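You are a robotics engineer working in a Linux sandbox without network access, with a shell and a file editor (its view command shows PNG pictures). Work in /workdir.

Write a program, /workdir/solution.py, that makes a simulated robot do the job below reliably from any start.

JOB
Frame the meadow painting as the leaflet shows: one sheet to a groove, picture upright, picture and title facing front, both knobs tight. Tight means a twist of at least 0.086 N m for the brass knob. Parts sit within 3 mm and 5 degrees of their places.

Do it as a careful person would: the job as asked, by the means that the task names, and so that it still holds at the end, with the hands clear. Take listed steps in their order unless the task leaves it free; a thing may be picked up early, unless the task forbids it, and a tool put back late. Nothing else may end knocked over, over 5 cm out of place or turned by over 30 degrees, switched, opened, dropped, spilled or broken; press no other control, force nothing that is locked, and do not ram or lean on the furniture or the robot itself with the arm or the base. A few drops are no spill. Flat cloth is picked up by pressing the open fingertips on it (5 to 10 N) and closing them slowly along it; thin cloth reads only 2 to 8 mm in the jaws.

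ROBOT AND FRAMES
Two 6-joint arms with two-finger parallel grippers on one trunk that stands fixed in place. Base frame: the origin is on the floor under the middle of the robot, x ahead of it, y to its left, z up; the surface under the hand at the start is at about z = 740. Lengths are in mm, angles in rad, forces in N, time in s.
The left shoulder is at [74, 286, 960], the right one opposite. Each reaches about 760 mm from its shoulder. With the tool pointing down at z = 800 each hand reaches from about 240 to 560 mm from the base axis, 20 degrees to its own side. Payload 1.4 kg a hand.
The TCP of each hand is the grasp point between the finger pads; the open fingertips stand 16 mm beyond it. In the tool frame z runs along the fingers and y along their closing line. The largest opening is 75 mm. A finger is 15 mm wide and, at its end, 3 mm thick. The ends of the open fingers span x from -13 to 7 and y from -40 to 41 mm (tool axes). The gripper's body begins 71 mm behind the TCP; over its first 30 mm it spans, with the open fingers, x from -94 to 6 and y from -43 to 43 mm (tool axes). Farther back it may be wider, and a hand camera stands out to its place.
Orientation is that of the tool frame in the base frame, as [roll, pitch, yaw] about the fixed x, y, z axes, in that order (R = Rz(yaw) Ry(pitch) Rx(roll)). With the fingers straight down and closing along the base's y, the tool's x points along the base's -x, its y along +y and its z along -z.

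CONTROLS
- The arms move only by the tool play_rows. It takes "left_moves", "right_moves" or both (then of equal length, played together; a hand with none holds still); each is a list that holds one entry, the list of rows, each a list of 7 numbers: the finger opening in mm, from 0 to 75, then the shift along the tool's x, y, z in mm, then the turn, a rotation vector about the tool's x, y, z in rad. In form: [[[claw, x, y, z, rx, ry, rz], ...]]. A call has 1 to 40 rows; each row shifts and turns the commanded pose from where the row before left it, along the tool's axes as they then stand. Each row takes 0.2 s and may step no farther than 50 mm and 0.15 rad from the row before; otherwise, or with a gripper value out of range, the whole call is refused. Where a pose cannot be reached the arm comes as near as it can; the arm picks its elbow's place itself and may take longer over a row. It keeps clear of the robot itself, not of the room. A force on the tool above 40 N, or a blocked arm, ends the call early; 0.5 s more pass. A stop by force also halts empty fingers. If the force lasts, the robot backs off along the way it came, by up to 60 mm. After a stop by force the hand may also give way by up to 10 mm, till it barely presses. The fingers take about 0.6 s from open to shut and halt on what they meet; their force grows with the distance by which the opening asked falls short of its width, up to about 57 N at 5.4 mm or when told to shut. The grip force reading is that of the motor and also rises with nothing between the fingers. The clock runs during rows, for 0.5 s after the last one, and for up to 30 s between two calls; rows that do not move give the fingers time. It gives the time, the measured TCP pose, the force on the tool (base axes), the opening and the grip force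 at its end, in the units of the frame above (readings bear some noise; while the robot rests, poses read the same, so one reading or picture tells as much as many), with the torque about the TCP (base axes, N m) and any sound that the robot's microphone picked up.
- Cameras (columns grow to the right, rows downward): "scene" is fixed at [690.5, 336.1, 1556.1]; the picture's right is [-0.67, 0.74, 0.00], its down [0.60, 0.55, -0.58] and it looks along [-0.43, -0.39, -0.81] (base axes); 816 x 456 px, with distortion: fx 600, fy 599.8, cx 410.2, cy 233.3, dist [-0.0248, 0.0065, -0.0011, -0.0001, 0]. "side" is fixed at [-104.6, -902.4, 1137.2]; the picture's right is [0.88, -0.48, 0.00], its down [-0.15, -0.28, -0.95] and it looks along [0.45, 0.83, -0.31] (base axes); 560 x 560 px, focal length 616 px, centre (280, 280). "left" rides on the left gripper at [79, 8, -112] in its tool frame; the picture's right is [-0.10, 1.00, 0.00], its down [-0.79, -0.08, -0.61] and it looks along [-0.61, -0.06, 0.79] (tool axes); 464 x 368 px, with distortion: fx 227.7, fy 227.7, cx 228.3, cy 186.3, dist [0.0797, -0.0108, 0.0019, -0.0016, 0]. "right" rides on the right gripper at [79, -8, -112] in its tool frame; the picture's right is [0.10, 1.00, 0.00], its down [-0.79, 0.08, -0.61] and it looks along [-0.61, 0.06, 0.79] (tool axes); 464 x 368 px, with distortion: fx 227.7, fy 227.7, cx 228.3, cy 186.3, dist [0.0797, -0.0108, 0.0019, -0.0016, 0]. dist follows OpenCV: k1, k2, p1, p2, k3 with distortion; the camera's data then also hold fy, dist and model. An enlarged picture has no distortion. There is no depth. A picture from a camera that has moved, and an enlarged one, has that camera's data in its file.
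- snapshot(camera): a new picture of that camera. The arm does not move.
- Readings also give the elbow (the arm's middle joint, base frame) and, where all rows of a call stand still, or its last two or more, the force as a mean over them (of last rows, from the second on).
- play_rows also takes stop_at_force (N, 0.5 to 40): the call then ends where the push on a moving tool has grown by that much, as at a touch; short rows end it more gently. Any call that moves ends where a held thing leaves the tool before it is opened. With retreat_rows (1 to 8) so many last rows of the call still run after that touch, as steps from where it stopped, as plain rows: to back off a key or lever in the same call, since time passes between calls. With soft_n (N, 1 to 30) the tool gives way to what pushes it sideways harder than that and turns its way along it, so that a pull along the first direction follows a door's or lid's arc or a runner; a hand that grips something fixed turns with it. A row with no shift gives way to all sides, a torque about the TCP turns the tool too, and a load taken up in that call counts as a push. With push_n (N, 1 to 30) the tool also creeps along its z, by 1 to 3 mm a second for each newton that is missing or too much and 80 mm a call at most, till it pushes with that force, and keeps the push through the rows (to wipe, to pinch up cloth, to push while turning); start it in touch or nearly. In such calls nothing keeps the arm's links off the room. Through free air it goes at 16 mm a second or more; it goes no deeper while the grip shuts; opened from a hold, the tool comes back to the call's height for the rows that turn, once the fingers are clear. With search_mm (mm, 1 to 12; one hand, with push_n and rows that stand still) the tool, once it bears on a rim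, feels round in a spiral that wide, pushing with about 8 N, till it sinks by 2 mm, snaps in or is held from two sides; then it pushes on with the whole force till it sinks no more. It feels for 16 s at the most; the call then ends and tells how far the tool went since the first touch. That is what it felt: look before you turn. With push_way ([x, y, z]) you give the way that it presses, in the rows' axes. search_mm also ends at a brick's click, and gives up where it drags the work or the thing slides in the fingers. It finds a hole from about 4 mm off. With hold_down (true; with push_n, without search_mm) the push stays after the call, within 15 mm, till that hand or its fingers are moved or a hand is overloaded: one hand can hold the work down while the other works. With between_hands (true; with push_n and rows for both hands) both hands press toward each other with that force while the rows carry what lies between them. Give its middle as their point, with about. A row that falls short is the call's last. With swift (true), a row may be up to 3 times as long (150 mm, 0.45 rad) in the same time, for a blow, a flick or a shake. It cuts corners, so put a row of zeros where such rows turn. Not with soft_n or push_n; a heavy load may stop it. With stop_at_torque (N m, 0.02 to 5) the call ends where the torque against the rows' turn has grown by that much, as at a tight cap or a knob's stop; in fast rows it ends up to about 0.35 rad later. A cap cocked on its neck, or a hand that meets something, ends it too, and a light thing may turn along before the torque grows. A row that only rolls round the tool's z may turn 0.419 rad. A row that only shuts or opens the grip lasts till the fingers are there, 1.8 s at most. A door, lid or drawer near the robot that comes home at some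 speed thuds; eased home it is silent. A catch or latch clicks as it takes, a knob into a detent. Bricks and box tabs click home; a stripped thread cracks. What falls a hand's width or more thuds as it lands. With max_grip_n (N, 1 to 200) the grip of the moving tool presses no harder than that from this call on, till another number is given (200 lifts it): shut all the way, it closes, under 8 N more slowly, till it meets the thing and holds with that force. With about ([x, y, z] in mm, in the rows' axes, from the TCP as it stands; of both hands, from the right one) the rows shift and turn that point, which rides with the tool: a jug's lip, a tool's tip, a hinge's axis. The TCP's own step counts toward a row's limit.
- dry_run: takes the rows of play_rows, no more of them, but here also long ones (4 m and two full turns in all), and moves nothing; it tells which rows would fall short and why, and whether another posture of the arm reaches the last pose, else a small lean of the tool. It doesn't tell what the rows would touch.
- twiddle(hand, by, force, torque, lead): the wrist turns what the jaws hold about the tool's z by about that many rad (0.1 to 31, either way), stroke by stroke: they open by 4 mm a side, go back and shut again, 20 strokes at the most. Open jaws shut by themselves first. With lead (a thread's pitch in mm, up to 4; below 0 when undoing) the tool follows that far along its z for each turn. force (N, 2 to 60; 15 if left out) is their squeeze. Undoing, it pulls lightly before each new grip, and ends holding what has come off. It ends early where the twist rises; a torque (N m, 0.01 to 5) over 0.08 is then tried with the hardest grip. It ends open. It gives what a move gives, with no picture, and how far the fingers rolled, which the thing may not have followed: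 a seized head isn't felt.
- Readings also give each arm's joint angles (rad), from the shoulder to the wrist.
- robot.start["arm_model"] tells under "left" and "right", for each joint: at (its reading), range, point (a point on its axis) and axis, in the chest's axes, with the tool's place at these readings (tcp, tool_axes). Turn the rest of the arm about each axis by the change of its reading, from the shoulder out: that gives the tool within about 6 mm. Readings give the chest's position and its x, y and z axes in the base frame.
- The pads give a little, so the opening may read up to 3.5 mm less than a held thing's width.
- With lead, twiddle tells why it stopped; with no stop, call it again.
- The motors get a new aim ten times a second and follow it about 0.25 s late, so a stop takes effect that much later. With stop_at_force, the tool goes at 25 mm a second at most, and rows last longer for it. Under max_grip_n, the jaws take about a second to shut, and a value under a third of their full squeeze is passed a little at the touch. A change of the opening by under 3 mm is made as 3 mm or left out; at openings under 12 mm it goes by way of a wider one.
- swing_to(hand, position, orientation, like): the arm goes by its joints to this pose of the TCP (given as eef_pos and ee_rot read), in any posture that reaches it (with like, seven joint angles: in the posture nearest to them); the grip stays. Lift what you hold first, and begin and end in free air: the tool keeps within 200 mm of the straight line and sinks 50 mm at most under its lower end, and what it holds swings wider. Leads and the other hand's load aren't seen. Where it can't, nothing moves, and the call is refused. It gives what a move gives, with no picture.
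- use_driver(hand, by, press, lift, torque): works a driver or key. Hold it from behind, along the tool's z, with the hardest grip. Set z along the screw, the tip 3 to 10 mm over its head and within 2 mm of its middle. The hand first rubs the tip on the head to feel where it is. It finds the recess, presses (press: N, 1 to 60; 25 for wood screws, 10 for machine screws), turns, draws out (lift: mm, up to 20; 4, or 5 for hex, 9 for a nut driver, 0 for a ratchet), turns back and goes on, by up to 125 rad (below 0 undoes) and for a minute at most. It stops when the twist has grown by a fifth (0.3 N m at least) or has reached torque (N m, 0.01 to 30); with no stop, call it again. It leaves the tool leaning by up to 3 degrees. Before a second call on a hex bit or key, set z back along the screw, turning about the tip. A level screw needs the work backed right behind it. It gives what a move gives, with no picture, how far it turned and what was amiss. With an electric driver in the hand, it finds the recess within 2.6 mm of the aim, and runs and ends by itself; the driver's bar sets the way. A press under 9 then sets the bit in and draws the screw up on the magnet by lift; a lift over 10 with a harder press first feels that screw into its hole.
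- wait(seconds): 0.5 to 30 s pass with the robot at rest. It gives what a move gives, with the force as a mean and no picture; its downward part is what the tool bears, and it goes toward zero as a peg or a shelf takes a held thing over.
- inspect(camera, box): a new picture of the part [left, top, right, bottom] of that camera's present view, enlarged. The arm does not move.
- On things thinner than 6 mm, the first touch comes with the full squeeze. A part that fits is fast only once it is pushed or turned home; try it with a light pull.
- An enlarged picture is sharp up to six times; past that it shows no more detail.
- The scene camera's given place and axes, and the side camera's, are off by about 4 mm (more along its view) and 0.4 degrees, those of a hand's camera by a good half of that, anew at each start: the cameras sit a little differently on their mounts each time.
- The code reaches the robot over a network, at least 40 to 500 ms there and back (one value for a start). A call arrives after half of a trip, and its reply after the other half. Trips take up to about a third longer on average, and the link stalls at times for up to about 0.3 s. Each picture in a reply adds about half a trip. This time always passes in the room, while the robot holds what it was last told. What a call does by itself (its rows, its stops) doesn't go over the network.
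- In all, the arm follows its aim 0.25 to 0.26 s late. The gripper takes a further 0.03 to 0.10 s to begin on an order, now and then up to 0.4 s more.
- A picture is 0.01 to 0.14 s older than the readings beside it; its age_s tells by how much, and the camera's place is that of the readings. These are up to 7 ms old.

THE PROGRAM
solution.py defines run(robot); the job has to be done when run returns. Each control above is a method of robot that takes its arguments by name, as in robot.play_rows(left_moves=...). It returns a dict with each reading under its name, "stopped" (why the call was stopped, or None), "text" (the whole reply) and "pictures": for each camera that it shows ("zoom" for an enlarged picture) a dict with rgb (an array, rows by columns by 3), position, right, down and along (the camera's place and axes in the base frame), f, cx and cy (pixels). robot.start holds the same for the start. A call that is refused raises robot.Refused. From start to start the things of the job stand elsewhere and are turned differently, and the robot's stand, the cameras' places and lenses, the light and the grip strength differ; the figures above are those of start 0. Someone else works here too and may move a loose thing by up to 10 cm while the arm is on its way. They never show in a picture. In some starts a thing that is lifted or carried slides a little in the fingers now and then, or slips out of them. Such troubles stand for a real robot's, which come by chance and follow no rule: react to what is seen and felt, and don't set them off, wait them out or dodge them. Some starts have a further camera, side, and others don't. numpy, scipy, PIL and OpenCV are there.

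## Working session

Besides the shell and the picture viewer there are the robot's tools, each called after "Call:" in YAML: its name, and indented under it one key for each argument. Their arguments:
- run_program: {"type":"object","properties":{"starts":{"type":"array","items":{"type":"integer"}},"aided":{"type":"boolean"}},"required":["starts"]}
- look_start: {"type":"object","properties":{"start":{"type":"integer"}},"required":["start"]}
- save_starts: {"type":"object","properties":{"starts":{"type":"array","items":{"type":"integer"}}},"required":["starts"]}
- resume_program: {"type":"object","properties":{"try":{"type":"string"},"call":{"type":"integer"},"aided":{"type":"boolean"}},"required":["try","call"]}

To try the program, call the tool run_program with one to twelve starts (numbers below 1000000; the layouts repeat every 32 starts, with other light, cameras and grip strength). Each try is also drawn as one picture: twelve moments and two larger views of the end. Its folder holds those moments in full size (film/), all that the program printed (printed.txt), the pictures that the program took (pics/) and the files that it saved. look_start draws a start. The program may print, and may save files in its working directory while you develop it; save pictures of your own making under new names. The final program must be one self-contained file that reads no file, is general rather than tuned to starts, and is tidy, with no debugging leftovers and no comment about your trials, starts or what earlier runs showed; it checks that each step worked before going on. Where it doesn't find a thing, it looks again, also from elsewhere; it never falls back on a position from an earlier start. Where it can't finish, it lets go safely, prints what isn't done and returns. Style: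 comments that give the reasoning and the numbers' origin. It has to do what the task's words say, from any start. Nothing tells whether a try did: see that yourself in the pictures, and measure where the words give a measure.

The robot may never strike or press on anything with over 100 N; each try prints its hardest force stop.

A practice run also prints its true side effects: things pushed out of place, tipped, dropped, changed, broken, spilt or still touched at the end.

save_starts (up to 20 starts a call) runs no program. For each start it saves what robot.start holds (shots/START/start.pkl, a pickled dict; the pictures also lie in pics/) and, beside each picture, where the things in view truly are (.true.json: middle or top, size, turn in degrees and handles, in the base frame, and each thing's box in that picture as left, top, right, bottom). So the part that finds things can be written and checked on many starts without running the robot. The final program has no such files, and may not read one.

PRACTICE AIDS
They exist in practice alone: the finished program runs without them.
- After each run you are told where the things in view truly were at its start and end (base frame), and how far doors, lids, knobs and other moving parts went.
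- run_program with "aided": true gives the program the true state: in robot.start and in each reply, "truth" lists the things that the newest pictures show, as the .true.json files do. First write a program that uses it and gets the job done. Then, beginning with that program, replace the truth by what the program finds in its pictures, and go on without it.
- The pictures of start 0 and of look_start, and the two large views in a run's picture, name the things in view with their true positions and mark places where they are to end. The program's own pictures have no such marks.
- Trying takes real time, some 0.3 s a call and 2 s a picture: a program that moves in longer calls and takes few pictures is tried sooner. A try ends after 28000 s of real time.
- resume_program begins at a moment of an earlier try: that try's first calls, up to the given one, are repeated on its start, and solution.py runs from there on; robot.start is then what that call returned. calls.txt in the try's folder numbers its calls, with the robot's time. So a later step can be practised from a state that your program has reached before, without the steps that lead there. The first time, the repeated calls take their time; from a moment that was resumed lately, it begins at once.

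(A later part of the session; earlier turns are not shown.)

```bash
cd /workdir; cat dev/src/g_worker.py dev/src/z_run.py
```

```text
# ---------------------------------------------------------------------------
# Moving and looking
# ---------------------------------------------------------------------------

RAW_HAND, RAW_FIXED = spread(9, 3), spread(8, 0.5)  # the cameras' errors at the start, the arms' own offset included
HAND_DOUBT = spread(1.1, 0.2)  # twice what the fitted flaws typically leave of a hand's error
FIXED_DOUBT = spread((2, 2, 3), 0.1)  # and what is left of a fixed camera's, once it is set right
DOWN = turn(Y, 180)
PARKED = {"left": shift(235, 400, 1015) @ DOWN, "right": shift(235, -430, 1015) @ DOWN}


def lying(mm, degrees):
    """The doubt about a thing that stands on the table."""
    return spread((mm, mm, 0), (0, 0, degrees))


class Worker(Bench):
    """The bench together with the robot that works on it."""

    def __init__(self, robot):
        super().__init__(robot.start)
        self.robot, self.reply = robot, robot.start
        self.lenses = {camera: Lens(data) for camera, data in robot.start["pictures"].items()}
        self.fixed = [camera for camera in self.lenses if camera not in HANDS]
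        self.grasp = {}  # with which each part was last taken
        self.failures = 0  # of the present step

    def note(self, reply):
        self.reply = reply
        for hand, arm in self.arms.items():
            arm.joints, arm.opening = arm.inverse(arm.reading(reply))[0], round(reply[hand + "_gripper_width"])

    def play(self, arm, aims, **limits):
        """Command these poses, a row each."""
        for first in range(0, len(aims), 40):
            rows, reached = [], arm.aim
            for aim in aims[first:first + 40]:
                # The robot rounds a row to 0.1 mm and 0.01 degrees; counting on from that keeps it from adding up.
                step = untwist(inv(reached) @ aim)
                rows.append([float(arm.claw), *step[:3].round(1).tolist(), *((step[3:] / DEG).round(2) * DEG).tolist()])
                reached = reached @ twist(np.array(rows[-1][1:]))
            self.note(self.robot.play_rows(**{arm.hand + "_moves": [rows]}, **limits))
            arm.aim = reached
            stopped = self.reply["stopped"] or apart(arm.aim, arm.reading(self.reply))[0] > 30 and "it fell short"
            if stopped:
                arm.aim, arm.goal, arm.trim = arm.reading(self.reply), arm.joints, np.zeros(3)
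            for each in self.arms.values():
                for name in self.things(each.hand):
                    if each.claw == 0 and not self.grips(each, self.grasp[name]):
                        self.put(name, shift(*self.pose(name)[:2, 3], TABLE_Z) @ rests(SHAPES[name])[0])
                        self.lost.add(name)
                        raise Trouble(f"the {name} slipped out of the {each.hand} hand")
            if stopped:
                raise Trouble(f"the {arm.hand} hand was stopped: {stopped}")

    def grips(self, arm, grasp):
        """Whether the opening suits this grasp. The pads give by up to 3.5 mm, on a sheet by 1 mm."""
        return max(grasp.widths[0] - 4.5, 0.5) < self.reply[arm.hand + "_gripper_width"] < grasp.widths[0] + 2.5

    def follow(self, arm, postures, stride=32.0, rest=2):
        """Go through the postures in rows of `stride` mm at most, and of 0.13 rad, which is near the limit.

        The arm creeps on by up to a millimetre after a move, so the readings only hold after some rows of rest.
        """
        way = [arm.inverse(arm.aim)[0]]
        for posture in postures:
            fine = arm.forward(np.linspace(way[-1], posture, 9))
            steps = untwist(inv(fine[:-1]) @ fine[1:]) * 8
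            rows = max(np.linalg.norm(steps[:, :3], axis=1).max() / stride,
                       np.linalg.norm(steps[:, 3:], axis=1).max() / min(0.13, stride / 100))
            way += list(np.linspace(way[-1], posture, int(rows) + 2)[1:])
        self.play(arm, arm.forward(np.array(way[1:] + way[-1:] * rest)))

    def glide(self, arm, *poses, stride=10.0, strain=0.0, rest=2):
        """Take the tool along straight lines through these true poses, with the joints commanded on by the strain."""
        way = [arm.pose(arm.goal)]
        for pose in poses:
            far, angle = apart(way[-1], pose)
            count = int(max(far / stride, angle / 7.2)) + 1
            way += [blend(way[-1], pose, (k + 1) / count) for k in range(count)]
        postures = arm.solve(shift(*arm.trim) @ np.array(way[1:]))
        if arm.room(postures).min() < -0.02:
            raise Trouble(f"the {arm.hand} hand cannot reach there")
        arm.goal = arm.solve(poses[-1])[0]
        self.follow(arm, postures + strain, 1.5 * stride, rest)
        for pose in poses:
            loop = [k for k, old in enumerate(arm.trail) if max(apart(old, pose)) < 2]
            arm.trail = arm.trail[:loop[0] + 1] if loop else arm.trail + [pose]

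    def retreat(self, arm):
        """Back out by the way that the hand came in."""
        if arm.claw == 0 and arm.opening > 0 and not self.things(arm.hand):
            self.set_claw(arm, min(arm.opening + 8, 75))
        trail, arm.trail, arm.ahead, arm.goal, arm.trim = arm.trail[::-1], [], [], arm.joints, np.zeros(3)
        self.glide(arm, arm.pose(), *trail, stride=5)

    def settle(self, arm, pose, tolerance, point=(0, 0, 0), run_up=(), rounds=5):
        """Glide to the pose and trim the command till the readings put that point of the tool where it belongs.

        Friction holds the joints back by up to 2 mm against the way they go, so a run-up in the direction of the
        move that follows makes the trim hold good for that move.
        """
        miss = np.zeros(3)
        for _ in range(rounds):
            # The joints stick and slip by about a millimetre, so the whole miss would overshoot.
            arm.trim = np.clip(arm.trim + 0.7 * miss, -10, 10)
            self.glide(arm, *run_up, pose, stride=4)
            miss = carry(pose, point) - carry(arm.pose(), point)
            if np.linalg.norm(miss * (1, 1, 0.5)) < tolerance:  # height matters least
                return
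            if np.linalg.norm(miss + arm.trim) > 13:
                raise Trouble(f"something is in the way of the {arm.hand} hand")

    def relax(self, arm):
        """Command the hand to where it is, so that it no longer presses."""
        arm.trim = np.zeros(3)
        self.glide(arm, arm.pose(), stride=4)

    def go(self, arm, posture):
        """Go to a posture round all things, if there is a way."""
        route = self.path(arm, posture)
        if route is not None:
            arm.slack, arm.trim, arm.goal, arm.trail, arm.ahead = np.eye(4), np.zeros(3), posture, [], []
            # The arm trails its command and would cut corners, so it rests for a row at each.
            self.follow(arm, np.repeat(route[1:], 2, axis=0))
            arm.trail = [arm.pose(posture)]
        return route is not None

    def park(self, arm):
        home = arm.inverse(PARKED[arm.hand])[0]
        return np.abs(home - arm.joints).max() < 0.05 or self.go(arm, home)

    def travel(self, arm, posture):
        """Go to a posture. The other hand is sent home if it is in the way."""
        if not (self.go(arm, posture) or (self.park(self.other(arm)) and self.go(arm, posture))):
            raise Trouble(f"no free way for the {arm.hand} hand")

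    def make_way(self, arm, tools):
        """Send the other hand home if it is near any of these poses of the tool."""
        other = self.other(arm)
        postures = arm.solve(np.array(tools))
        if arm.room(postures).min() < 0:
            raise Trouble(f"the {arm.hand} hand cannot reach there")
        middles, radii = self.company(arm, postures)
        if (between(middles, *self.company(other)) - radii).min() < 25:
            self.park(other)

    def set_claw(self, arm, opening, **limits):
        arm.claw = opening
        self.play(arm, [arm.aim, arm.aim], **limits)

    # Looking -----------------------------------------------------------------

    def lens(self, camera):
        arm = self.arms.get(camera)
        return self.lenses[camera].at(arm.pose() @ arm.camera()) if arm else self.lenses[camera]

    def picture(self, camera, focus=None):
        """A new picture with its true pose, enlarged on the points of the focus if they fill little of it."""
        lens = self.lens(camera)
        pixels = np.array([(0, 0), lens.size]) if focus is None else lens.pixels(carry(inv(lens.pose), focus))
        low, high = np.clip(pixels.min(axis=0) - 8, 0, lens.size), np.clip(pixels.max(axis=0) + 8, 0, lens.size)
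        # Past four times, the edges are wider than the fit's reach.
        half = lens.size * np.clip(((high - low) / lens.size).max(), 0.25, 1) / 2
        middle = np.clip((low + high) / 2, half, lens.size - half)
        if half[0] < 0.42 * lens.size[0]:
            box = [int(edge) for edge in (*(middle - half), *(middle + half))]
            picture = Picture(self.robot.inspect(camera=camera, box=box)["pictures"]["zoom"])
        else:
            picture = Picture(self.robot.snapshot(camera=camera)["pictures"][camera])
        picture.pose = lens.pose
        return picture

    def links(self, name):
        """The chain of a thing or a hand for a view. An arm may slip between views, so each keeps its present pose."""
        chain = self.chain(name)
        return [self.arms[chain[0]].pose(), *chain] if chain[0] in HANDS else chain

    def view(self, camera, lens, names, eye=None):
        """The view of these things through a lens. Unless its chain is given, a hand's camera rides on the hand."""
        eye = eye or ([*self.links(camera), self.arms[camera].camera()] if camera in HANDS else [lens.pose, camera])
        held = [name for hand in HANDS for name in self.things(hand)]
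        screens = [(SHAPES[name], self.links(name)) for name in self.known() + held if name not in names]
        for hand, arm in self.arms.items():
            if hand == camera:
                screens.append((hand_shape(arm.opening), eye + [inv(arm.camera())]))
            else:
                middles, radii = arm.balls(arm.joints[None], hand_balls(arm.opening)[-6:])
                screens.append((Balls(middles[0], radii), []))
                screens.append((hand_shape(arm.opening), self.links(hand) if self.things(hand) else [arm.pose()]))
        return View(lens, eye, {name: (SHAPES[name], self.links(name)) for name in names}, screens)

    def all_poses(self):
        """The poses that the chains name; for a hand, that is its error."""
        return {**self.poses, **dict.fromkeys(HANDS, np.eye(4))}

    def attempt(self, views, doubts):
        """A fit that is yet to be solved, in which the views' cameras are in doubt as well."""
        eyes = {link: FIXED_DOUBT if link in self.fixed else HAND_DOUBT
                for view in views for link in view.camera if isinstance(link, str)}
        return Fit({**dict.fromkeys(eyes, np.eye(4)), **self.all_poses()}, {**eyes, **doubts}, views)

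    def match(self, views, doubts):
        """Fit the views' bodies, of which the first is the one that matters most."""
        name, *around = views[0].bodies
        fit = self.attempt(views, doubts).solve(name)
        if fit.support(name) > 0.72 and not fit.misses(*around):
            return fit
        # Things slip and get pushed, so they are also sought farther off; that needs clearly better evidence.
        wider = Fit(fit.prior, {thing: (5 if thing == name else 3.5) * doubt for thing, doubt in fit.free.items()}, views)
        return wider if wider.solve(name).score() > fit.score() + 8 else fit

    def believe(self, fit):
        """Take over the fitted poses, unless the first body, or the others as a whole, are not there."""
        first, *others = fit.bodies
        # A wooden part that has turned or slid along itself still shows half of its edges; so does one in bad light.
        missing = [first] * fit.misses(first, share=0.45 if self.failures % 2 or first in FAINT else 0.62)
        missing += others[:fit.misses(*others)]
        if missing:
            self.lost.update(missing)
            raise Trouble(f"the {missing[-1]} is not where it should be")
        for name in fit.free:
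            if name in HANDS:
                arm = self.arms[name]
                arm.slack = rigid(arm.pose() @ fit[name] @ inv(arm.pose()) @ arm.slack)
            elif name in self.poses:
                self.poses[name] = fit[name]

    def look(self, cameras, doubts, focus=None, beside=()):
        """Correct the doubted things' poses by those cameras that show the first of them, or else by the fixed ones."""
        names = [name for name in dict.fromkeys([*doubts, *beside]) if name in SHAPES]

        def shows(camera):
            view = self.view(camera, self.lens(camera), names[:1], [self.lens(camera).pose])
            view.trace(self.all_poses(), 2)
            return len(view.seen) >= 15

        cameras = list(filter(shows, cameras)) or list(filter(shows, self.fixed))
        if cameras:
            self.believe(self.match([self.view(camera, self.picture(camera, focus), names) for camera in cameras], doubts))

    def watch(self, arm, target, cost, limit=np.inf):
        """Take the arm's camera to look at the target from where the cost, a function of its lens, is low."""
        joints, cameras = self.lookouts(arm, target, (170, 400))
        efforts = np.linalg.norm((joints - arm.joints) * LEVERS, axis=1) / 4000
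        efforts += np.linalg.norm(target - cameras[:, :3, 3], axis=1) / 400
        pick = np.argsort(efforts + self.random.random(len(efforts)))[:90]
        costs = {k: cost(self.lenses[arm.hand].at(cameras[k])) for k in pick}
        best = sorted((k for k in pick if costs[k] < limit), key=lambda k: costs[k] + efforts[k])
        return any(self.go(arm, joints[k]) for k in best[:5])

    # Finding the arms' flaws -------------------------------------------------

    def survey(self, views=9):
        """Look at the three large things from postures that differ as much as they can, and fit the flaws to that."""
        bases, sightings = ("foot", "board", "rack"), []
        for arm in self.arms.values():
            self.park(self.other(arm))
            choice = np.concatenate([self.lookouts(arm, self.pose(base)[:3, 3], (210, 380))[0] for base in bases])
            been = [arm.joints]
            while len(been) <= views and len(choice):
                novelty = cdist(choice, been).min(axis=1)
                # The first looks stay close to home, while little is known.
                pick = novelty.argmin() if len(been) == 1 else np.argsort(-novelty)[len(choice) // (4 * len(been))]
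                posture, choice = choice[pick], np.delete(choice, pick, axis=0)
                if not self.go(arm, posture):
                    continue
                been.append(posture)
                sightings += self.sight(arm, bases, RAW_HAND / (1 if sum(s[0] is arm for s in sightings) < 6 else 3))
                self.fit_flaws(bases, sightings)
        return all(sum(s[0] is arm for s in sightings) >= 6 for arm in self.arms.values())

    def family(self, base):
        """A thing and the parts on it that show firm edges; the sheets lean in their slots."""
        return [base] + [name for name in self.things(base) if name not in SHEETS]

    def sight(self, arm, bases, doubt):
        """For each large thing in a new picture: arm, joints, its name, the camera's pose from it, and that pose's weight."""
        picture, sightings = self.picture(arm.hand), []
        view = self.view(arm.hand, picture, [name for base in bases for name in self.family(base)])
        whole = Fit(self.all_poses(), {arm.hand: doubt, **dict.fromkeys(bases, lying(2, 0.7))}, [view]).solve()
        for base in bases:
            views = [self.view(arm.hand, picture, self.family(base))]
            fit = Fit(whole.poses(), {arm.hand: spread(5, 1.5)}, views).refine(views, self.family(base))
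            if sum(fit.count.values()) > 45 and fit.support(base) > 0.4:
                covariance = fit.root(arm.hand) @ fit.root(arm.hand).T + spread(0.3, 0.07) ** 2
                sightings.append((arm, arm.joints, base, inv(fit[base]) @ arm.pose() @ fit[arm.hand] @ arm.camera(),
                                  np.linalg.inv(np.linalg.cholesky(covariance))))
        return sightings

    def fit_flaws(self, bases, sightings):
        """Least squares on both arms' flaws and the places of the large things."""
        if not sightings:
            return
        size, loose = FLAWS.size, lying(8, 3)[:, [0, 1, 5]]

        def unpack(z):
            flaws = {hand: FLAWS + FLAW_SPREAD * z[k * size:(k + 1) * size].reshape(FLAWS.shape) for k, hand in enumerate(HANDS)}
            return flaws, {base: self.poses[base] @ twist(loose @ part) for base, part in zip(bases, z[2 * size:].reshape(-1, 3))}

        def misses(z):
            (flaws, poses), found = unpack(z), [z]
            for hand, arm in self.arms.items():
                mine = [s[1:] for s in sightings if s[0] is arm]
                if mine:
                    joints, names, cameras, weights = zip(*mine)
                    seen = np.array([poses[name] for name in names]) @ np.array(cameras) @ inv(arm.eye @ twist(flaws[hand][4]))
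                    miss = np.einsum("nij,nj->ni", weights, untwist(inv(seen) @ arm.model(np.array(joints), flaws[hand])))
                    # A wrong sighting, or one of a thing that was moved, loses its say.
                    found.append((miss / (1 + (miss ** 2).sum(axis=1, keepdims=True) / 15) ** 0.35).ravel())
            return np.concatenate(found)

        known = [np.divide(arm.flaws - FLAWS, FLAW_SPREAD, out=np.zeros_like(FLAWS), where=FLAW_SPREAD > 0) for arm in self.arms.values()]
        flaws, poses = unpack(least_squares(misses, np.r_[np.ravel(known), np.zeros(3 * len(bases))], max_nfev=12).x)
        self.poses.update(poses)
        for hand, arm in self.arms.items():
            arm.flaws = flaws[hand]


def run(robot):
    fitter = Fitter(robot)
    for stage in (fitter.work, *(functools.partial(fitter.finish, arm) for arm in fitter.arms.values())):
        try:
            stage()
        except (Trouble, robot.Refused) as trouble:
            print(f"Giving up: {trouble}.")
    print(f"Not done: {', '.join(fitter.undone())}." if fitter.undone() else "The painting is framed.")
```

```bash
cd /workdir; cat dev/src/f_bench.py; cat dev/expl.py dev/noside.py dev/mk.sh
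```

```text
# ---------------------------------------------------------------------------
# What is known of the bench, and planning on it
# ---------------------------------------------------------------------------

BACK_OFF = 32.0  # the hand comes to a part, and leaves it, by this far along its fingers
LIFT = 32.0  # enough to draw any part out of its slot
GOOD = 0.45  # an ease from which on a move has all the room that it needs
BEADS = {name: shape.beads() for name, shape in SHAPES.items()}


class Trouble(Exception):
    """A step did not go as planned."""


class Bench:
    """Each thing's pose is kept in the frame of its holder: the table (None), another thing or a hand."""

    def __init__(self, start):
        self.arms = {hand: Arm(start, hand) for hand in HANDS}
        self.poses, self.holder = {"slab": np.eye(4)}, {"slab": None}
        self.lost = set(SHAPES) - {"slab", *STORED}  # the things that are not yet, or no longer, known to be at their poses
        self.random = np.random.default_rng(0)

    @property
    def margin(self):
        """The distance to keep from everything on the way: enough to pass over a part that lies somewhere unknown."""
        return 35.0 if self.lost else 12.0

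    def known(self):
        """The things that have a pose and are not in a hand."""
        return [name for name in self.holder if self.chain(name)[0] in self.holder]

    def unexplored(self):
        return [name for name in LARGE if name not in self.holder]

    def chain(self, name):
        return [] if name is None else self.chain(self.holder.get(name)) + [name]

    def pose(self, name):
        first, *rest = self.chain(name)
        return (self.arms[first].pose() if first in HANDS else self.poses[first]) @ place(self.poses, rest)

    def put(self, name, pose, holder=None):
        self.poses[name], self.holder[name] = rigid(pose), holder

    def things(self, holder):
        return [name for name in self.holder if self.holder[name] == holder]

    def other(self, arm):
        return self.arms[HANDS[arm.hand == HANDS[0]]]

    # Keeping clear -----------------------------------------------------------

    def tool_balls(self, arm):
        """The balls of the hand and of what it holds."""
        balls = [hand_balls(arm.opening)]
        for name in self.things(arm.hand):
            balls.append(np.c_[carry(self.poses[name], BEADS[name]), np.zeros(len(BEADS[name]))])
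        return np.concatenate(balls)

    def company(self, arm, postures=None):
        """The balls of an arm as it stands and will soon stand, or at these postures, for the other arm to keep off."""
        middles, radii = arm.balls(np.array([arm.joints, *arm.ahead]) if postures is None else postures, self.tool_balls(arm))
        return middles.reshape(-1, 3), np.tile(radii, len(middles))

    def clearance(self, arm, joints, tool_balls, ignore=(), company=None):
        """For each posture, the least distance from the things, from the arm's own links and from the company."""
        if len(joints) > 150:  # in portions, to spare memory
            return np.concatenate([self.clearance(arm, part, tool_balls, ignore, company)
                                   for part in np.array_split(joints, len(joints) // 100 + 1)])
        middles, radii = arm.balls(joints, tool_balls)
        outer, tool = slice(6, None), slice(len(arm.limbs), None)  # the first six balls stay high above the bench
        gaps = [(UNEXPLORED if self.unexplored() else SURROUNDINGS).gap(middles[:, outer]) - radii[outer]]
        for name in self.known():
            if name not in ignore:
                gaps.append(SHAPES[name].gap(carry(inv(self.pose(name)), middles[:, outer])) - radii[outer])
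        gaps += [np.linalg.norm(middles[:, tool] - middles[:, k, None], axis=2) - radii[tool] - radii[k] for k in range(6)]
        if company is not None:
            gaps.append(between(middles, *company) - radii)
        return np.min([gap.min(axis=1) for gap in gaps], axis=0)

    def path(self, arm, goal):
        """Postures from the present one to the goal, with free straight ways between them: a lazy road map."""
        balls, company = self.tool_balls(arm), self.company(self.other(arm))
        ends = np.array([arm.joints, goal])
        tight = self.clearance(arm, ends, balls, company=company)
        if not tight[1] > -1:
            return None

        def free(a, b):
            way = np.linspace(a, b, int(np.linalg.norm((a - b) * LEVERS) / 10) + 3)
            # At its ends the way is closer to things than the margin, and has to draw away from them.
            need = np.minimum((tight - 1.5 + 0.12 * cdist(way * LEVERS, ends * LEVERS)).min(axis=1), margin)
            return all((self.clearance(arm, way[k::3], balls, company=company) > need[k::3]).all() for k in (1, 0, 2))

        # A held part may have slid in the fingers, so a way with room for that is sought first.
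        for count, margin in [(200, 30)] * bool(self.things(arm.hand)) + [(count, self.margin) for count in (150, 400, 1000)]:
            if free(*ends):
                return ends
            nodes = np.r_[ends, self.stops(arm, ends, count)]
            nodes = nodes[np.r_[True, True, self.clearance(arm, nodes[2:], balls, company=company) > margin]]
            # The power makes short, likely free edges cheaper than long ones.
            lengths, known = cdist(nodes * LEVERS, nodes * LEVERS) ** 1.4, set()
            for _ in range(count):
                before = dijkstra(lengths, indices=0, return_predecessors=True)[1]
                if before[1] < 0:
                    break
                route = [1]
                while route[0] != 0:
                    route.insert(0, before[route[0]])
                for a, b in zip(route, route[1:]):
                    if (a, b) not in known and not free(nodes[a], nodes[b]):
                        lengths[a, b] = lengths[b, a] = 0
                        break
                    known.add((a, b))
                else:
                    for k in range(len(route) - 2, 0, -1):
                        if free(nodes[route[k - 1]], nodes[route[k + 1]]):
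                            del route[k]
                    return nodes[route]
        return None

    def stops(self, arm, ends, count):
        """Postures to pass through: some above and beside the ends, some scattered about the line between them."""
        near = frame(np.tile(np.eye(3), (count, 1, 1)), self.random.normal((0, 0, 50), 40, (count, 3)))
        near = arm.solve(near @ arm.pose(ends)[self.random.integers(2, size=count)])
        wide = ends[0] + self.random.random((2 * count, 1)) * (ends[1] - ends[0])
        wide += self.random.normal(0, 0.45, wide.shape) * self.random.random((2 * count, 1))
        stops = np.r_[near[:count // 3], wide]
        return stops[arm.room(stops) > 0.05][:count]

    # Choosing holds ----------------------------------------------------------

    def ease(self, arm, name, way, grasps):
        """How well each grasp does for a part that goes this way: 1 with room to spare, below 0 not at all.

        At the way's last pose the hand also has to come or leave along its fingers.
        """
        steps = [pose @ grasps.tools for pose in way]
        steps += [steps[-1] @ shift(z=-BACK_OFF * part) for part in (0.5, 1)]
        joints = arm.solve(np.concatenate(steps)).reshape(len(steps), -1, 6)
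        ease = np.minimum(arm.room(joints).min(axis=0) / 0.2 - 0.15, 1)
        for width in np.unique(grasps.widths[ease > 0]):
            pick = (ease > 0) & (grasps.widths == width)
            gap = self.clearance(arm, joints[:, pick].reshape(-1, 6), hand_balls(open_width(name, width)), [name])
            # Fingertips come within two or three millimetres of a top or a neighbour in most holds.
            ease[pick] = np.minimum(ease[pick], 0.5 + gap.reshape(len(steps), -1).min(axis=0) / 2)
        return ease

    def taking(self, arm, name, pose=None, grasps=None):
        pose = self.pose(name) if pose is None else pose
        return self.ease(arm, name, [shift(z=LIFT) @ pose, pose], grasps or GRASPS[name])

    def fitting(self, arm, name, grasps=None):
        """Ease of each grasp (columns) for putting the part in its place by each of its ways (rows)."""
        grasps = grasps or GRASPS[name]
        return np.array([np.where(grasps.fits, self.ease(arm, name, self.pose("foot") @ way, grasps), -1) for way in ways(name)])

    def stroke(self, name):
        """The longest clockwise turn of a knob on its stud: its length in degrees, the arm, the grasp at its start."""
        best, seat = (0, None, None), self.pose("foot") @ SEATS[name]
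        for arm, hold in itertools.product(self.arms.values(), STROKE_HOLDS):
            turned = Grasps(frame(rot(np.arange(0, -360, -10)[:, None] * DEG * Z)) @ hold.tools, *np.tile([hold.widths, [0], [1]], 36))
            free = self.ease(arm, name, [shift(z=THREAD) @ seat, shift(z=1.5) @ seat], turned) > 0.3
            joints = arm.solve(seat @ turned.tools)
            linked = free & np.roll(free, -1) & (np.abs(joints - np.roll(joints, -1, axis=0)).max(axis=1) < 0.5)
            runs = [np.argmin(np.r_[np.roll(linked, -k), False]) for k in range(36)]
            # The holds come with the most upright first; past half a turn, a longer stroke is no reason to lean more.
            best = max(best, (min(10 * max(runs), 180), arm, turned[np.argmax(runs)]), key=lambda plan: plan[0])
        return best

    def best_hold(self, name, pose=None):
        """Ease, arm and grasp with which one hand takes the part and puts it in its place."""
        return self.choose(GRASPS[name], {arm: np.minimum(self.taking(arm, name, pose), self.fitting(arm, name).max(axis=0))
                                          for arm in self.arms.values()})

    def choose(self, grasps, eases):
        arm = max(eases, key=lambda arm: merit(eases[arm], grasps).max())
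        best = merit(eases[arm], grasps).argmax()
        return eases[arm][best], arm, grasps[best]

    def meeting(self, name, giver, holds, eases, relay=False):
        """Plan a hand-over from one of these holds: its ease, the hold, the other hand's grasp, the part's pose.

        In a relay the other hand only keeps the part till the first one takes it back with a better grasp.
        """
        taker, grasps, best = self.other(giver), (RELAYS if relay else GRASPS)[name], (-1, None, None, None)
        fitting = np.full(len(grasps.tools), self.fitting(giver, name).max()) if relay else self.fitting(taker, name).max(axis=0)
        # The best pairs are much alike; some chance in the order brings different ones to the fore.
        pairs = np.add.outer(merit(eases, holds), merit(fitting, grasps))
        pairs += self.random.normal(0, 0.04, pairs.shape)
        order = zip(*np.unravel_index(np.argsort(-pairs, axis=None), pairs.shape))
        gap = 4 if self.holder[name] in HANDS else 8  # till the part is in the hand, its hold may still come out otherwise
        apart_enough = ((a, b) for a, b in order if min(eases[a], fitting[b]) > 0 and hands_gap(name, holds[a], grasps[b]) > gap)
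        for a, b in itertools.islice(apart_enough, 30):
            if min(eases[a], fitting[b]) > best[0]:
                ease, pose = self.mid_air(name, giver, holds[a], grasps[b])
                best = max(best, (min(ease, eases[a], fitting[b]), holds[a], grasps[b], pose), key=lambda plan: plan[0])
            if best[0] > GOOD:
                break
        return best

    def mid_air(self, name, giver, hold, grasp, count=2000):
        """Ease and pose of a place for the part, between the arms and above the things, where both holds are in reach."""
        taker, middle = self.other(giver), (hold.tools[0, :3, 3] + grasp.tools[0, :3, 3]) / 2
        low, high = (270, -130, 960), (450, 130, 1130)
        turns, spots = Rotation.random(count, random_state=self.random).as_matrix(), self.random.uniform(low, high, (count, 3))
        for scatter in (0.25, 0.12, None):
            poses = frame(turns, spots - turns @ middle)
            joints = [np.array([arm.solve(poses @ held.tools[0] @ shift(z=-back)) for back in (0, BACK_OFF)])
                      for arm, held in ((giver, hold), (taker, grasp))]
            room = np.minimum(giver.room(joints[0]), taker.room(joints[1])).min(axis=0)
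            if scatter is None or np.sort(room)[-15] > 0.2:
                break
            best = np.repeat(np.argsort(-room)[:40], count // 40)
            turns = rot(self.random.normal(0, scatter, (count, 3))) @ turns[best]
            spots = np.clip(spots[best] + self.random.normal(0, 150 * scatter, (count, 3)), low, high)
        beads = np.c_[carry(inv(hold.tools[0]), BEADS[name]), np.zeros(len(BEADS[name]))]
        wide = [hand_balls(open_width(name, held.widths[0])) for held in (hold, grasp)]
        for k in np.argsort(-room)[np.arange(25) ** 2 // 3 + np.arange(25)]:
            if room[k] < 0.05:
                break
            limbs, radii = giver.balls(joints[0][:1, k], wide[0][:0])
            theirs, sizes = taker.balls(joints[1][:1, k], wide[1][:0])
            gaps = [self.clearance(giver, joints[0][:, k], np.r_[wide[0], beads], [name], (theirs[0], sizes)),
                    self.clearance(taker, joints[1][:, k], wide[1], [name], (limbs[0], radii))]
            if np.min(gaps) > 20:
                return room[k] / 0.2 - 0.15, poses[k]
        return -1, None

    def stopover(self, name, arm, holds, eases):
        """Plan to stand the part somewhere so that it can be taken anew: ease, the hold, the part's pose."""
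        known = [carry(self.pose(base), SHAPES[base].corners)[:, :2] for base in ("foot", "board", "rack")]
        # Only the table round these three is known to be there.
        rim, best, later = ConvexHull(np.concatenate(known)).equations, (-1, None, None), self.finished(name)
        spots = self.random.uniform(self.pose("foot")[:2, 3] - 400, self.pose("foot")[:2, 3] + 400, (1200, 2))
        spots = [(x, y, TABLE_Z) for x, y in spots[(spots @ rim[:, :2].T + rim[:, 2]).max(axis=1) < 35]]
        spots += [tuple(spot) for spot in carry(self.pose("board"), BOARD_SPOTS)] * 10
        for spot, stand in zip(self.random.permutation(spots), itertools.cycle(stands(name))):
            pose = level(*spot, self.random.uniform(-180, 180)) @ stand
            beads = carry(shift(z=12) @ pose, BEADS[name])
            if min(SHAPES[thing].gap(carry(inv(self.pose(thing)), beads)).min() for thing in self.known() if thing != name) < 10:
                continue
            setting = np.minimum(eases, self.taking(arm, name, pose, holds))
            pick = merit(setting, holds).argmax()
            if setting[pick] > max(best[0], 0):
                best = max(best, (min(setting[pick], later.best_hold(name, pose)[0]), holds[pick], pose), key=lambda plan: plan[0])
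                if best[0] > GOOD:
                    break
        return best

    def finished(self, name):
        """The bench as it will be when it is this part's turn."""
        later = copy.copy(self)
        later.poses, later.holder = dict(self.poses), dict(self.holder)
        for part in itertools.takewhile(name.__ne__, SEATS):
            later.put(part, SEATS[part], "foot")
        return later

    def changes(self, name, relay=True):
        """The planners for a change of grip, plainest first, each with the ease from which on it is not needed."""
        found = [(self.meeting, GOOD)] * (name not in SMALL) + [(self.stopover, GOOD)] * (name not in TALL)
        return found + [(functools.partial(self.meeting, relay=True), GOOD * (name in TALL))] * (relay and name in RELAYS)

    def first_hold(self, name):
        """Ease, arm and grasp to take a part with: straight to its place if that is easy, else by way of a change of grip."""
        plans = [self.best_hold(name)]
        taking = {arm: self.taking(arm, name) for arm in self.arms.values()}
        for change, enough in self.changes(name):
            for arm in sorted(taking, key=lambda arm: -taking[arm].max()):
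                if max(plan[0] for plan in plans) < enough and taking[arm].max() > 0:
                    ease, hold = change(name, arm, GRASPS[name], taking[arm])[:2]
                    # A change of grip is a risk of its own.
                    plans.append((ease - 0.15 * (ease < GOOD), arm, hold))
        return max(plans, key=lambda plan: plan[0])

    # Choosing where to look from ---------------------------------------------

    def lookouts(self, arm, target, distances, count=5000):
        """Free postures, with the camera's pose, at which the target shows above the fingers in the picture."""
        draw = self.random.uniform
        up, around = np.arcsin(draw(0.3, 1, count)), draw(0, 2 * np.pi, count)
        sight = -np.c_[np.cos(up) * np.cos(around), np.cos(up) * np.sin(around), np.sin(up)]
        ray = unit(np.c_[draw(-0.3, 0.3, count), draw(-0.45, -0.25, count), np.ones(count)])
        onto = unit(np.cross(ray, sight)) * np.arccos((ray * sight).sum(axis=1))[:, None]
        eyes = target - sight * draw(*distances, (count, 1))
        cameras = frame(rot(sight * draw(-np.pi, np.pi, (count, 1))) @ rot(onto), eyes)
        joints = arm.solve(cameras @ inv(arm.camera()))
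        keep = arm.room(joints) > 0.08
        gaps = self.clearance(arm, joints[keep], self.tool_balls(arm), company=self.company(self.other(arm)))
        keep[keep] = gaps > self.margin + 8
        return joints[keep], cameras[keep]


def between(points, middles, radii):
    """Distance of each point from the nearest of these balls."""
    gaps = np.full(points.shape[:-1], np.inf)
    for size in np.unique(np.ceil(radii / 3)):
        pick = np.ceil(radii / 3) == size
        gaps = np.minimum(gaps, cKDTree(middles[pick]).query(points, distance_upper_bound=200)[0] - radii[pick].max())
    return gaps


def merit(eases, grasps):
    return np.minimum(eases, 0.7) - 0.12 * grasps.costs - 10 * (eases <= 0)


def hands_gap(name, hold, grasp):
    """Distance between two hands on one part, also while one of them comes or leaves with its fingers open."""
    balls = [hand_balls(open_width(name, held.widths[0])) for held in (hold, grasp)]
    gaps = []
    for backs in ((0, 0), (0, BACK_OFF), (BACK_OFF, 0)):
        a, b = (carry(held.tools[0] @ shift(z=-back), its[:, :3]) for held, back, its in zip((hold, grasp), backs, balls))
        gaps.append((cdist(a, b) - balls[0][:, 3:] - balls[1][:, 3]).min())
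        if gaps[-1] < 0:
            break
    return min(gaps)
def dev_main(R):
    R.start={**R.start,'pictures':{c:p for c,p in R.start['pictures'].items() if c!='side'}}
    W=Fitter(R);spot=W.spot;first=[1]
    def sp(pics,doubt):
        if BLIND and first: first.pop();pics_=None;old=W.unexplored;keep=list(LARGE)[int(abs(R.start['left_eef_pos'][0])*10)%3];W.unexplored=lambda:[keep];spot(pics,doubt);del W.unexplored
        else: spot(pics,doubt)
        for c,p in pics.items(): _LOG[1]+=1;cv2.imwrite(f'L{_LOG[1]:03d}.jpg',p.rgb[...,::-1])
        log('spot',*pics,W.unexplored(),f'c{_LOG[2]} cpu{time.process_time():.0f}')
    W.spot=sp;W.explore()
    for n in LARGE: W.locate(n)
    W.finish(W.arms['left'])
BLIND=1
def dev_main(R):
    R.start={**R.start,'pictures':{c:p for c,p in R.start['pictures'].items() if c!='side'}};_run(R)
#!/bin/bash
# mk.sh [runX|-] [RUN:START:CALL ...]   (several states may be embedded; the matching one is used)
cd /workdir; r=$1; shift; [ "$r" = "-" ] && r=
cat dev/src/[a-z]_*.py dev/dv.py dev/hooks.py ${r:+dev/$r.py} > solution.py
[ -n "$1" ] && python -c "
import base64,zlib,sys,glob
def f(a):
    r,s,c=a.split(':');return base64.b64encode(zlib.compress(open(sorted(glob.glob(f'runs/*{r}*start{s}/state_{c}.pkl')+glob.glob(f'runs/*{r}*start{s}_*/state_{c}.pkl'))[-1],'rb').read()))
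print('STATE='+repr([f(a) for a in sys.argv[1:]]))" "$@" >> solution.py
python -m py_compile solution.py
```

```bash
cd /workdir; cat dev/src/i_job.py | head -290
```

```text
# ---------------------------------------------------------------------------
# Taking, handing over and fitting the parts
# ---------------------------------------------------------------------------

AWAY = shift(z=-BACK_OFF)
# The play of the parts in the frame. An upright has 0.4 mm in its mortise, and tilts at a touch.
PLAY = {**dict.fromkeys(POSTS, spread((0.3, 0.3, 0.15), (0.6, 0.5, 1))), "bottom rail": spread(0.3, 0.2),
        "top rail": spread((1, 1, 0.3), (0.3, 0.5, 0.5))}
# How far from its seat a part may be when it has been let go.
LEEWAY = {**dict.fromkeys(SEATS, spread((1, 1, 1.5), 0.7)), "bottom rail": spread((1.5, 0.5, 1.5), (0.5, 6, 0.7)),
          **dict.fromkeys(SHEETS, spread((0.4, 0.6, 4), (0.7, 0.2, 0.3)))}
TIGHT = 0.086  # N m
# On a knob the pads slip at 0.0055 N m for each newton of grip: the light grip gives 0.07 N m, the first firm one 0.2.
LIGHT_GRIP, FIRM_GRIPS = 12, [36] * 8 + [45] * 4 + [200] * 4


def vagueness(information):
    """The doubt in mm that this information leaves about some spots. Their height matters least."""
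    return np.sqrt(np.einsum("sii,i->s", np.linalg.inv(information + np.eye(3) / 3 ** 2), [1, 1, 0.25]).mean())


def around(points, reach):
    return np.concatenate([points + corner for corner in itertools.product((-reach, reach), repeat=3)])


class Fitter(Seeker):

    def __init__(self, robot):
        super().__init__(robot)
        self.tight = set()  # the knobs that have been tightened

    def hold(self, name):
        """The present hold on a part, as a list of one grasp."""
        return Grasps(inv(self.poses[name]), self.grasp[name].widths, 0, self.grasp[name].fits)

    def loose(self, name):
        """The doubts about a part that is not in a hand, and about what it stands on."""
        holder = self.holder[name]
        if holder is None:
            return {name: lying(2.5, 1) if name == "foot" else spread(2, 2)}
        if name in SHEETS:
            # The fingers set a sheet upright as they shut, so its lean does not matter.
            return {holder: lying(2, 0.6)}
        return {name: PLAY[name] if name in POSTS else lying(2, 2), holder: lying(2, 0.6)}

    def take(self, arm, name, grasp):
        tool, width = grasp.tools[0], grasp.widths[0]
        start = self.pose(name) @ tool
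        self.make_way(arm, [start @ AWAY, start, shift(z=LIFT) @ start])
        self.set_claw(arm, open_width(name, width))
        self.travel(arm, arm.solve(start @ AWAY)[0])
        holder, focus = self.holder[name], around(carry(self.pose(name), SHAPES[name].corners), 20)
        self.look([arm.hand], self.loose(name), focus, self.family(holder) if holder else ())
        self.close_on(arm, name, grasp)
        if name != "foot":
            arm.trail = [shift(z=LIFT) @ arm.pose(arm.goal)]
            self.glide(arm, *arm.trail, stride=5)

    def close_on(self, arm, name, grasp):
        target = self.pose(name) @ grasp.tools[0]
        self.settle(arm, target @ shift(z=-0.8 * BACK_OFF), 1.5, run_up=[target @ AWAY])
        self.settle(arm, target, 1.0, rounds=3)
        pose = self.pose(name)
        self.set_claw(arm, 0, max_grip_n=200)
        if not self.grips(arm, grasp):
            self.lost |= set() if self.holder[name] in HANDS else set(self.loose(name))
            raise Trouble(f"the {arm.hand} hand missed the {name}")
        # The pads centre the part between them and turn its faces their way.
        tool = grasp.tools[0]
        off = untwist(inv(arm.pose()) @ pose @ tool) * (1, 0, 1, 0, 1, 0)
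        face = Y if name in KNOBS else tool[:3, 1].round() @ tool[:3, :3]
        self.put(name, twist(off) @ shift(z=16) @ frame(rot(np.cross(face, Y))) @ shift(z=-16) @ inv(tool), arm.hand)
        self.grasp[name], arm.trail = grasp, []

    def let_go(self, arm, name, holder, room=75):
        pose, width = self.pose(name), self.grasp[name].widths[0]
        self.set_claw(arm, min(open_width(name, width), width + room))
        self.put(name, pose if holder is None else inv(self.pose(holder)) @ pose, holder)
        self.back_off(arm)

    def back_off(self, arm):
        arm.trail, arm.ahead = [arm.pose(arm.goal) @ AWAY], []
        self.glide(arm, *arm.trail, stride=6)

    def hand_over(self, giver, name, grasp, pose):
        taker = self.other(giver)
        self.travel(giver, giver.solve(pose @ inv(self.poses[name]))[0])
        self.set_claw(taker, open_width(name, grasp.widths[0]))
        self.travel(taker, taker.solve(self.pose(name) @ grasp.tools[0] @ AWAY)[0])
        self.look(HANDS, {name: self.slide(name), giver.hand: HAND_DOUBT})
        width = self.grasp[name].widths[0]
        self.close_on(taker, name, grasp)
        self.set_claw(giver, open_width(name, width))
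        self.back_off(giver)

    # Fitting -----------------------------------------------------------------

    def site(self, name, side=0):
        """The foot's pose. For what goes on the uprights, it is turned and shifted as their tops are, or one side's."""
        foot, seat = self.pose("foot"), SEATS[name]
        if not seat[2, 3]:
            return foot
        side = np.sign(seat[1, 3]) or side
        tops = np.array([carry(self.poses[post], (0, 0, seat[2, 3] + DEPTHS[name])) for post in POSTS])
        middle, across = (1 - side, 1 + side) @ tops / 2, np.arctan2(*(tops[1] - tops[0])[:2]) / DEG
        return foot @ level(*middle[:2], 0, -across) @ shift(-FRAME_X, -side * POST_Y)

    def framework(self, name, doubt):
        """This doubt about a part, and the doubts about the foot and the other wooden parts on it."""
        for post in set(POSTS) & set(self.things("foot")):
            # Left alone an upright settles, so what was last seen of its tilt only counts in part.
            self.poses[post] = blend(SEATS[post], self.poses[post], 0.6)
        others = [part for part in self.things("foot") if part in PLAY and part != name]
        return {name: doubt, "foot": lying(1.2, 0.4), **{part: PLAY[part] for part in others}}

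    def measure(self, arm, name):
        """Fit the held part and the frame. The free hand looks from new sides till no direction is left in doubt."""
        observer, doubts = self.other(arm), self.framework(name, self.slide(name))
        spots, views, known, fit = carry(self.pose(name), SPOTS[name]), [], np.zeros((1, 3, 3)), None

        def promise(camera, lens):
            return self.view(camera, lens, list(doubts), [lens.pose]).insight(self.all_poses(), name, spots)

        def shoot(camera):
            picture = self.picture(camera, around(spots, 26))
            # The observer may move on, so each of its pictures has an error of its own.
            eye = [picture.pose, f"picture {len(views)}"] if camera == observer.hand else None
            views.append(self.view(camera, picture, list(doubts), eye))

        for camera in (arm.hand, observer.hand, *self.fixed):
            told = promise(camera, self.lens(camera))
            if np.einsum("sii->s", told).max() > 3:  # a fifth of what a good view tells
                shoot(camera)
                known = known + told
        for _ in range(3):
            # Two good views that are 40 degrees apart leave 0.8 mm.
            if vagueness(known) > (0.55 if self.failures else 0.8) and self.watch(
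                    observer, spots.mean(axis=0), lambda lens: 4 * vagueness(known + promise(observer.hand, lens)),
                    limit=4 * 0.85 * vagueness(known)):
                shoot(observer.hand)
            elif fit:
                break
            if not views:
                raise Trouble(f"no camera can see the {name}")
            fit = self.match(views, {**doubts, arm.hand: HAND_DOUBT})
            known = sum(view.insight(fit.poses(), name, spots, found=True) for view in views)
        self.believe(fit)

    def tools(self, name, poses, side=0):
        """The tool's poses at which the held part has these poses in the frame of its site."""
        return self.site(name, side) @ np.array(poses) @ inv(self.poses[name])

    def steer(self, arm, name, *poses, side=0, stride=2):
        self.glide(arm, *self.tools(name, poses, side), stride=stride)

    def aim_at(self, arm, name, start, pose, point, side=0, check=None):
        """Come from the start and bring that point of the part to where it is at this pose, as the cameras see it."""
        onward, miss = unit(pose[:3, 3] - start[:3, 3]), np.inf
        for _ in range(4):
            first, last = self.tools(name, [start, pose], side)
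            self.settle(arm, last, 0.7, carry(self.poses[name], point), [first])
            if np.linalg.norm(miss) < 2:  # so small a correction needs no new look
                return
            self.measure(arm, name)
            if check:
                check()
            miss = carry(inv(self.site(name, side)) @ self.pose(name), point) - carry(pose, point)
            if np.linalg.norm(np.cross(miss, onward)) < 0.8 and abs(miss @ onward) < 1.5:
                return

    def lag(self, arm, onward):
        """How far the hand stays short of where it was sent, along a direction in the foot's frame."""
        return (arm.pose(arm.goal) - arm.pose())[:3, 3] @ self.pose("foot")[:3, :3] @ onward

    def above(self, name):
        """Height of a part over its seat."""
        return (inv(self.pose("foot")) @ self.pose(name))[2, 3] - SEATS[name][2, 3]

    def wiggle(self, arm, name, pose, radius):
        """Bear down with 3 N on a part that is stuck at this pose, and work it round in a circle."""
        # A command that simply lay deeper would push the part aside by more than half as much as down.
        strain = arm.strain(carry(self.poses[name], np.mean(SPOTS[name], axis=0)), -3 * Z)
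        circle = [shift(*rot(k * Z) @ X * radius) @ pose for k in range(7)]
        self.glide(arm, *self.tools(name, [pose, *circle, pose]), stride=2, strain=strain)

    def insert(self, arm, name, way):
        """Lower a part with tenons or holes into its seat. Their tapers catch it from 1.7 mm off."""
        depth, seat = DEPTHS[name], shift(z=SEATS[name][2, 3] - way[-1][2, 3]) @ way[-1]

        def make_sure(engaged):
            # A part that is in after all would lift the frame, so it takes a look to say that it is not.
            if self.above(name) > depth - engaged:
                self.measure(arm, name)
            if self.above(name) > depth - engaged:
                raise Trouble(f"the {name} did not go in")

        self.steer(arm, name, shift(z=depth + 10) @ seat, stride=6)
        self.aim_at(arm, name, shift(z=depth + 10) @ seat, shift(z=depth + 3) @ seat, np.mean(SPOTS[name], axis=0))
        self.steer(arm, name, shift(z=depth - 4.5) @ seat)
        for radius in (2.5, 4, 5.5):
            if self.above(name) > depth - 2.5:
                self.wiggle(arm, name, shift(z=depth - 1.5) @ seat, radius)
        make_sure(1.7)
        if name not in KNOBS:
            self.steer(arm, name, shift(z=-2) @ seat, stride=2.5)
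            if self.above(name) > 1:
                self.wiggle(arm, name, shift(z=-1) @ seat, 2)
            make_sure(4.5)  # from there on it cannot topple
        self.steer(arm, name, shift(z=-1) @ way[-1])

    def thread(self, arm, name, mouth, gate, width):
        """Get a part in between the uprights, where it has 1 mm of room a side at most.

        Tipped by 5 degrees, it goes in by one corner; that pushes its upright aside to make room for the other. At
        the pose `mouth` the part's leading edge lies along the y of the `gate`, and it goes on against the gate's z.
        """
        def tipped(side, out, height, degrees=5):
            corner = side * width / 2
            return gate @ shift(0, corner + side * out, height) @ turn(X, -degrees * side) @ shift(0, -corner) @ inv(gate) @ mouth

        def corner(side):
            return carry(inv(mouth) @ gate, (0, side * width / 2, 0))

        def advance(pose, side):
            self.steer(arm, name, pose, side=side)
            if self.lag(arm, -gate[:3, 2]) > 3.8:  # friction alone makes up to 2 mm
                raise Trouble(f"a corner of the {name} met an upright")

        def check(side, depth):
            post = POSTS[side > 0]
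            across, _, height = carry(inv(self.pose(post) @ inv(SEATS[post]) @ gate) @ self.pose(name), corner(side))
            if height > -depth or name in SHEETS and abs(across) > GROOVE_PITCH / 2:
                raise Trouble(f"a corner of the {name} missed its way")

        side = max((-1, 1), key=lambda side: arm.room(arm.solve(self.tools(name, [tipped(side, -2.5, 4)])))[0])
        self.steer(arm, name, tipped(side, 0, 12, 0), stride=10)
        self.aim_at(arm, name, tipped(side, -2.5, 11), tipped(side, -2.5, 4), corner(side), side)
        advance(tipped(side, -2.5, -4.5), side)
        self.aim_at(arm, name, tipped(side, 1.5, -3), tipped(side, 1.5, -6), corner(-side), -side, lambda: check(side, 2.5))
        advance(tipped(side, 1.5, -14.5), -side)
        self.steer(arm, name, tipped(side, 1, -20, 1))
        self.measure(arm, name)
        check(side, 10)
        check(-side, 10)

    def fit_sheet(self, arm, name, way):
        mouth = shift(z=DEPTHS[name]) @ SEATS[name]
        self.thread(arm, name, mouth, mouth, SHEET_WIDTH)
        tips = carry(self.tools(name, way[-1]), [(-6, 0, 16), (6, 0, 16)])[:, 2].min()
        # However the sheet sits in the fingers, their tips stop just above the sheets that are in.
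        end = shift(z=FOOT_Z + RAIL_FLOOR + SHEET_HEIGHT + 3.5 - tips) @ way[-1]
        self.steer(arm, name, shift(z=-30) @ mouth, end, stride=7)

    def fit_rail(self, arm, name, way):
        corners = carry(way[1], SHAPES[name].corners)
        lead = corners[corners[:, 0].argmax()]
        gate = shift(FRAME_X - 16, 0, lead[2]) @ turn(Y, -90)
        self.thread(arm, name, shift(FRAME_X - 16 - lead[0]) @ way[1], gate, RAIL_LENGTH)
        self.steer(arm, name, way[1], shift(z=12) @ way[-1], stride=3)
        self.aim_at(arm, name, shift(z=12) @ way[-1], shift(z=5) @ way[-1], (0, 0, -RAIL_TENON))
        self.steer(arm, name, shift(z=-1) @ way[-1])
        self.set_claw(arm, open_width(name, 32))
        # The front finger follows the rail up to where its front face belongs, which pushes the tenon into the slot.
        tool = inv(self.pose("foot")) @ arm.pose()
        tip = min(carry(tool, [(0, side * arm.opening / 2, 16) for side in (-1, 1)]), key=lambda tip: tip[0])
        self.glide(arm, *(self.pose("foot") @ shift(x, 0, 7 - tip[2]) @ tool for x in (2, FRAME_X - 14 - tip[0])), stride=1.5)

    def fit_part(self, arm, name):
        way = ways(name)[self.fitting(arm, name, self.hold(name))[:, 0].argmax()]
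        tools = self.tools(name, way)
        tools = np.r_[tools, tools[-1:] @ AWAY]
        self.make_way(arm, tools)
        self.travel(arm, arm.solve(tools[0])[0])
        arm.ahead = arm.solve(tools)
        self.measure(arm, name)
        (self.fit_sheet if name in SHEETS else self.fit_rail if name == "bottom rail" else self.insert)(arm, name, way)
        self.let_go(arm, name, "foot", 14)
        self.check(name)

    def check(self, name):
        """See how a part sits that should now be in its seat."""
        self.poses[name] = shift(z=THREAD * (name in KNOBS)) @ SEATS[name]
        focus = around(carry(self.pose(name), SHAPES[name].corners), 12)
        self.look(self.lenses, self.framework(name, LEEWAY[name]), focus)

    def press(self, name):
        """Press a part home with shut fingertips: from 7 mm past its seat, the soft arm does so with about 4 N."""
        way = np.array([shift(z=z) @ SEATS[name] for z in (-7, 0, max(self.above(name), 0) + 10)])
```

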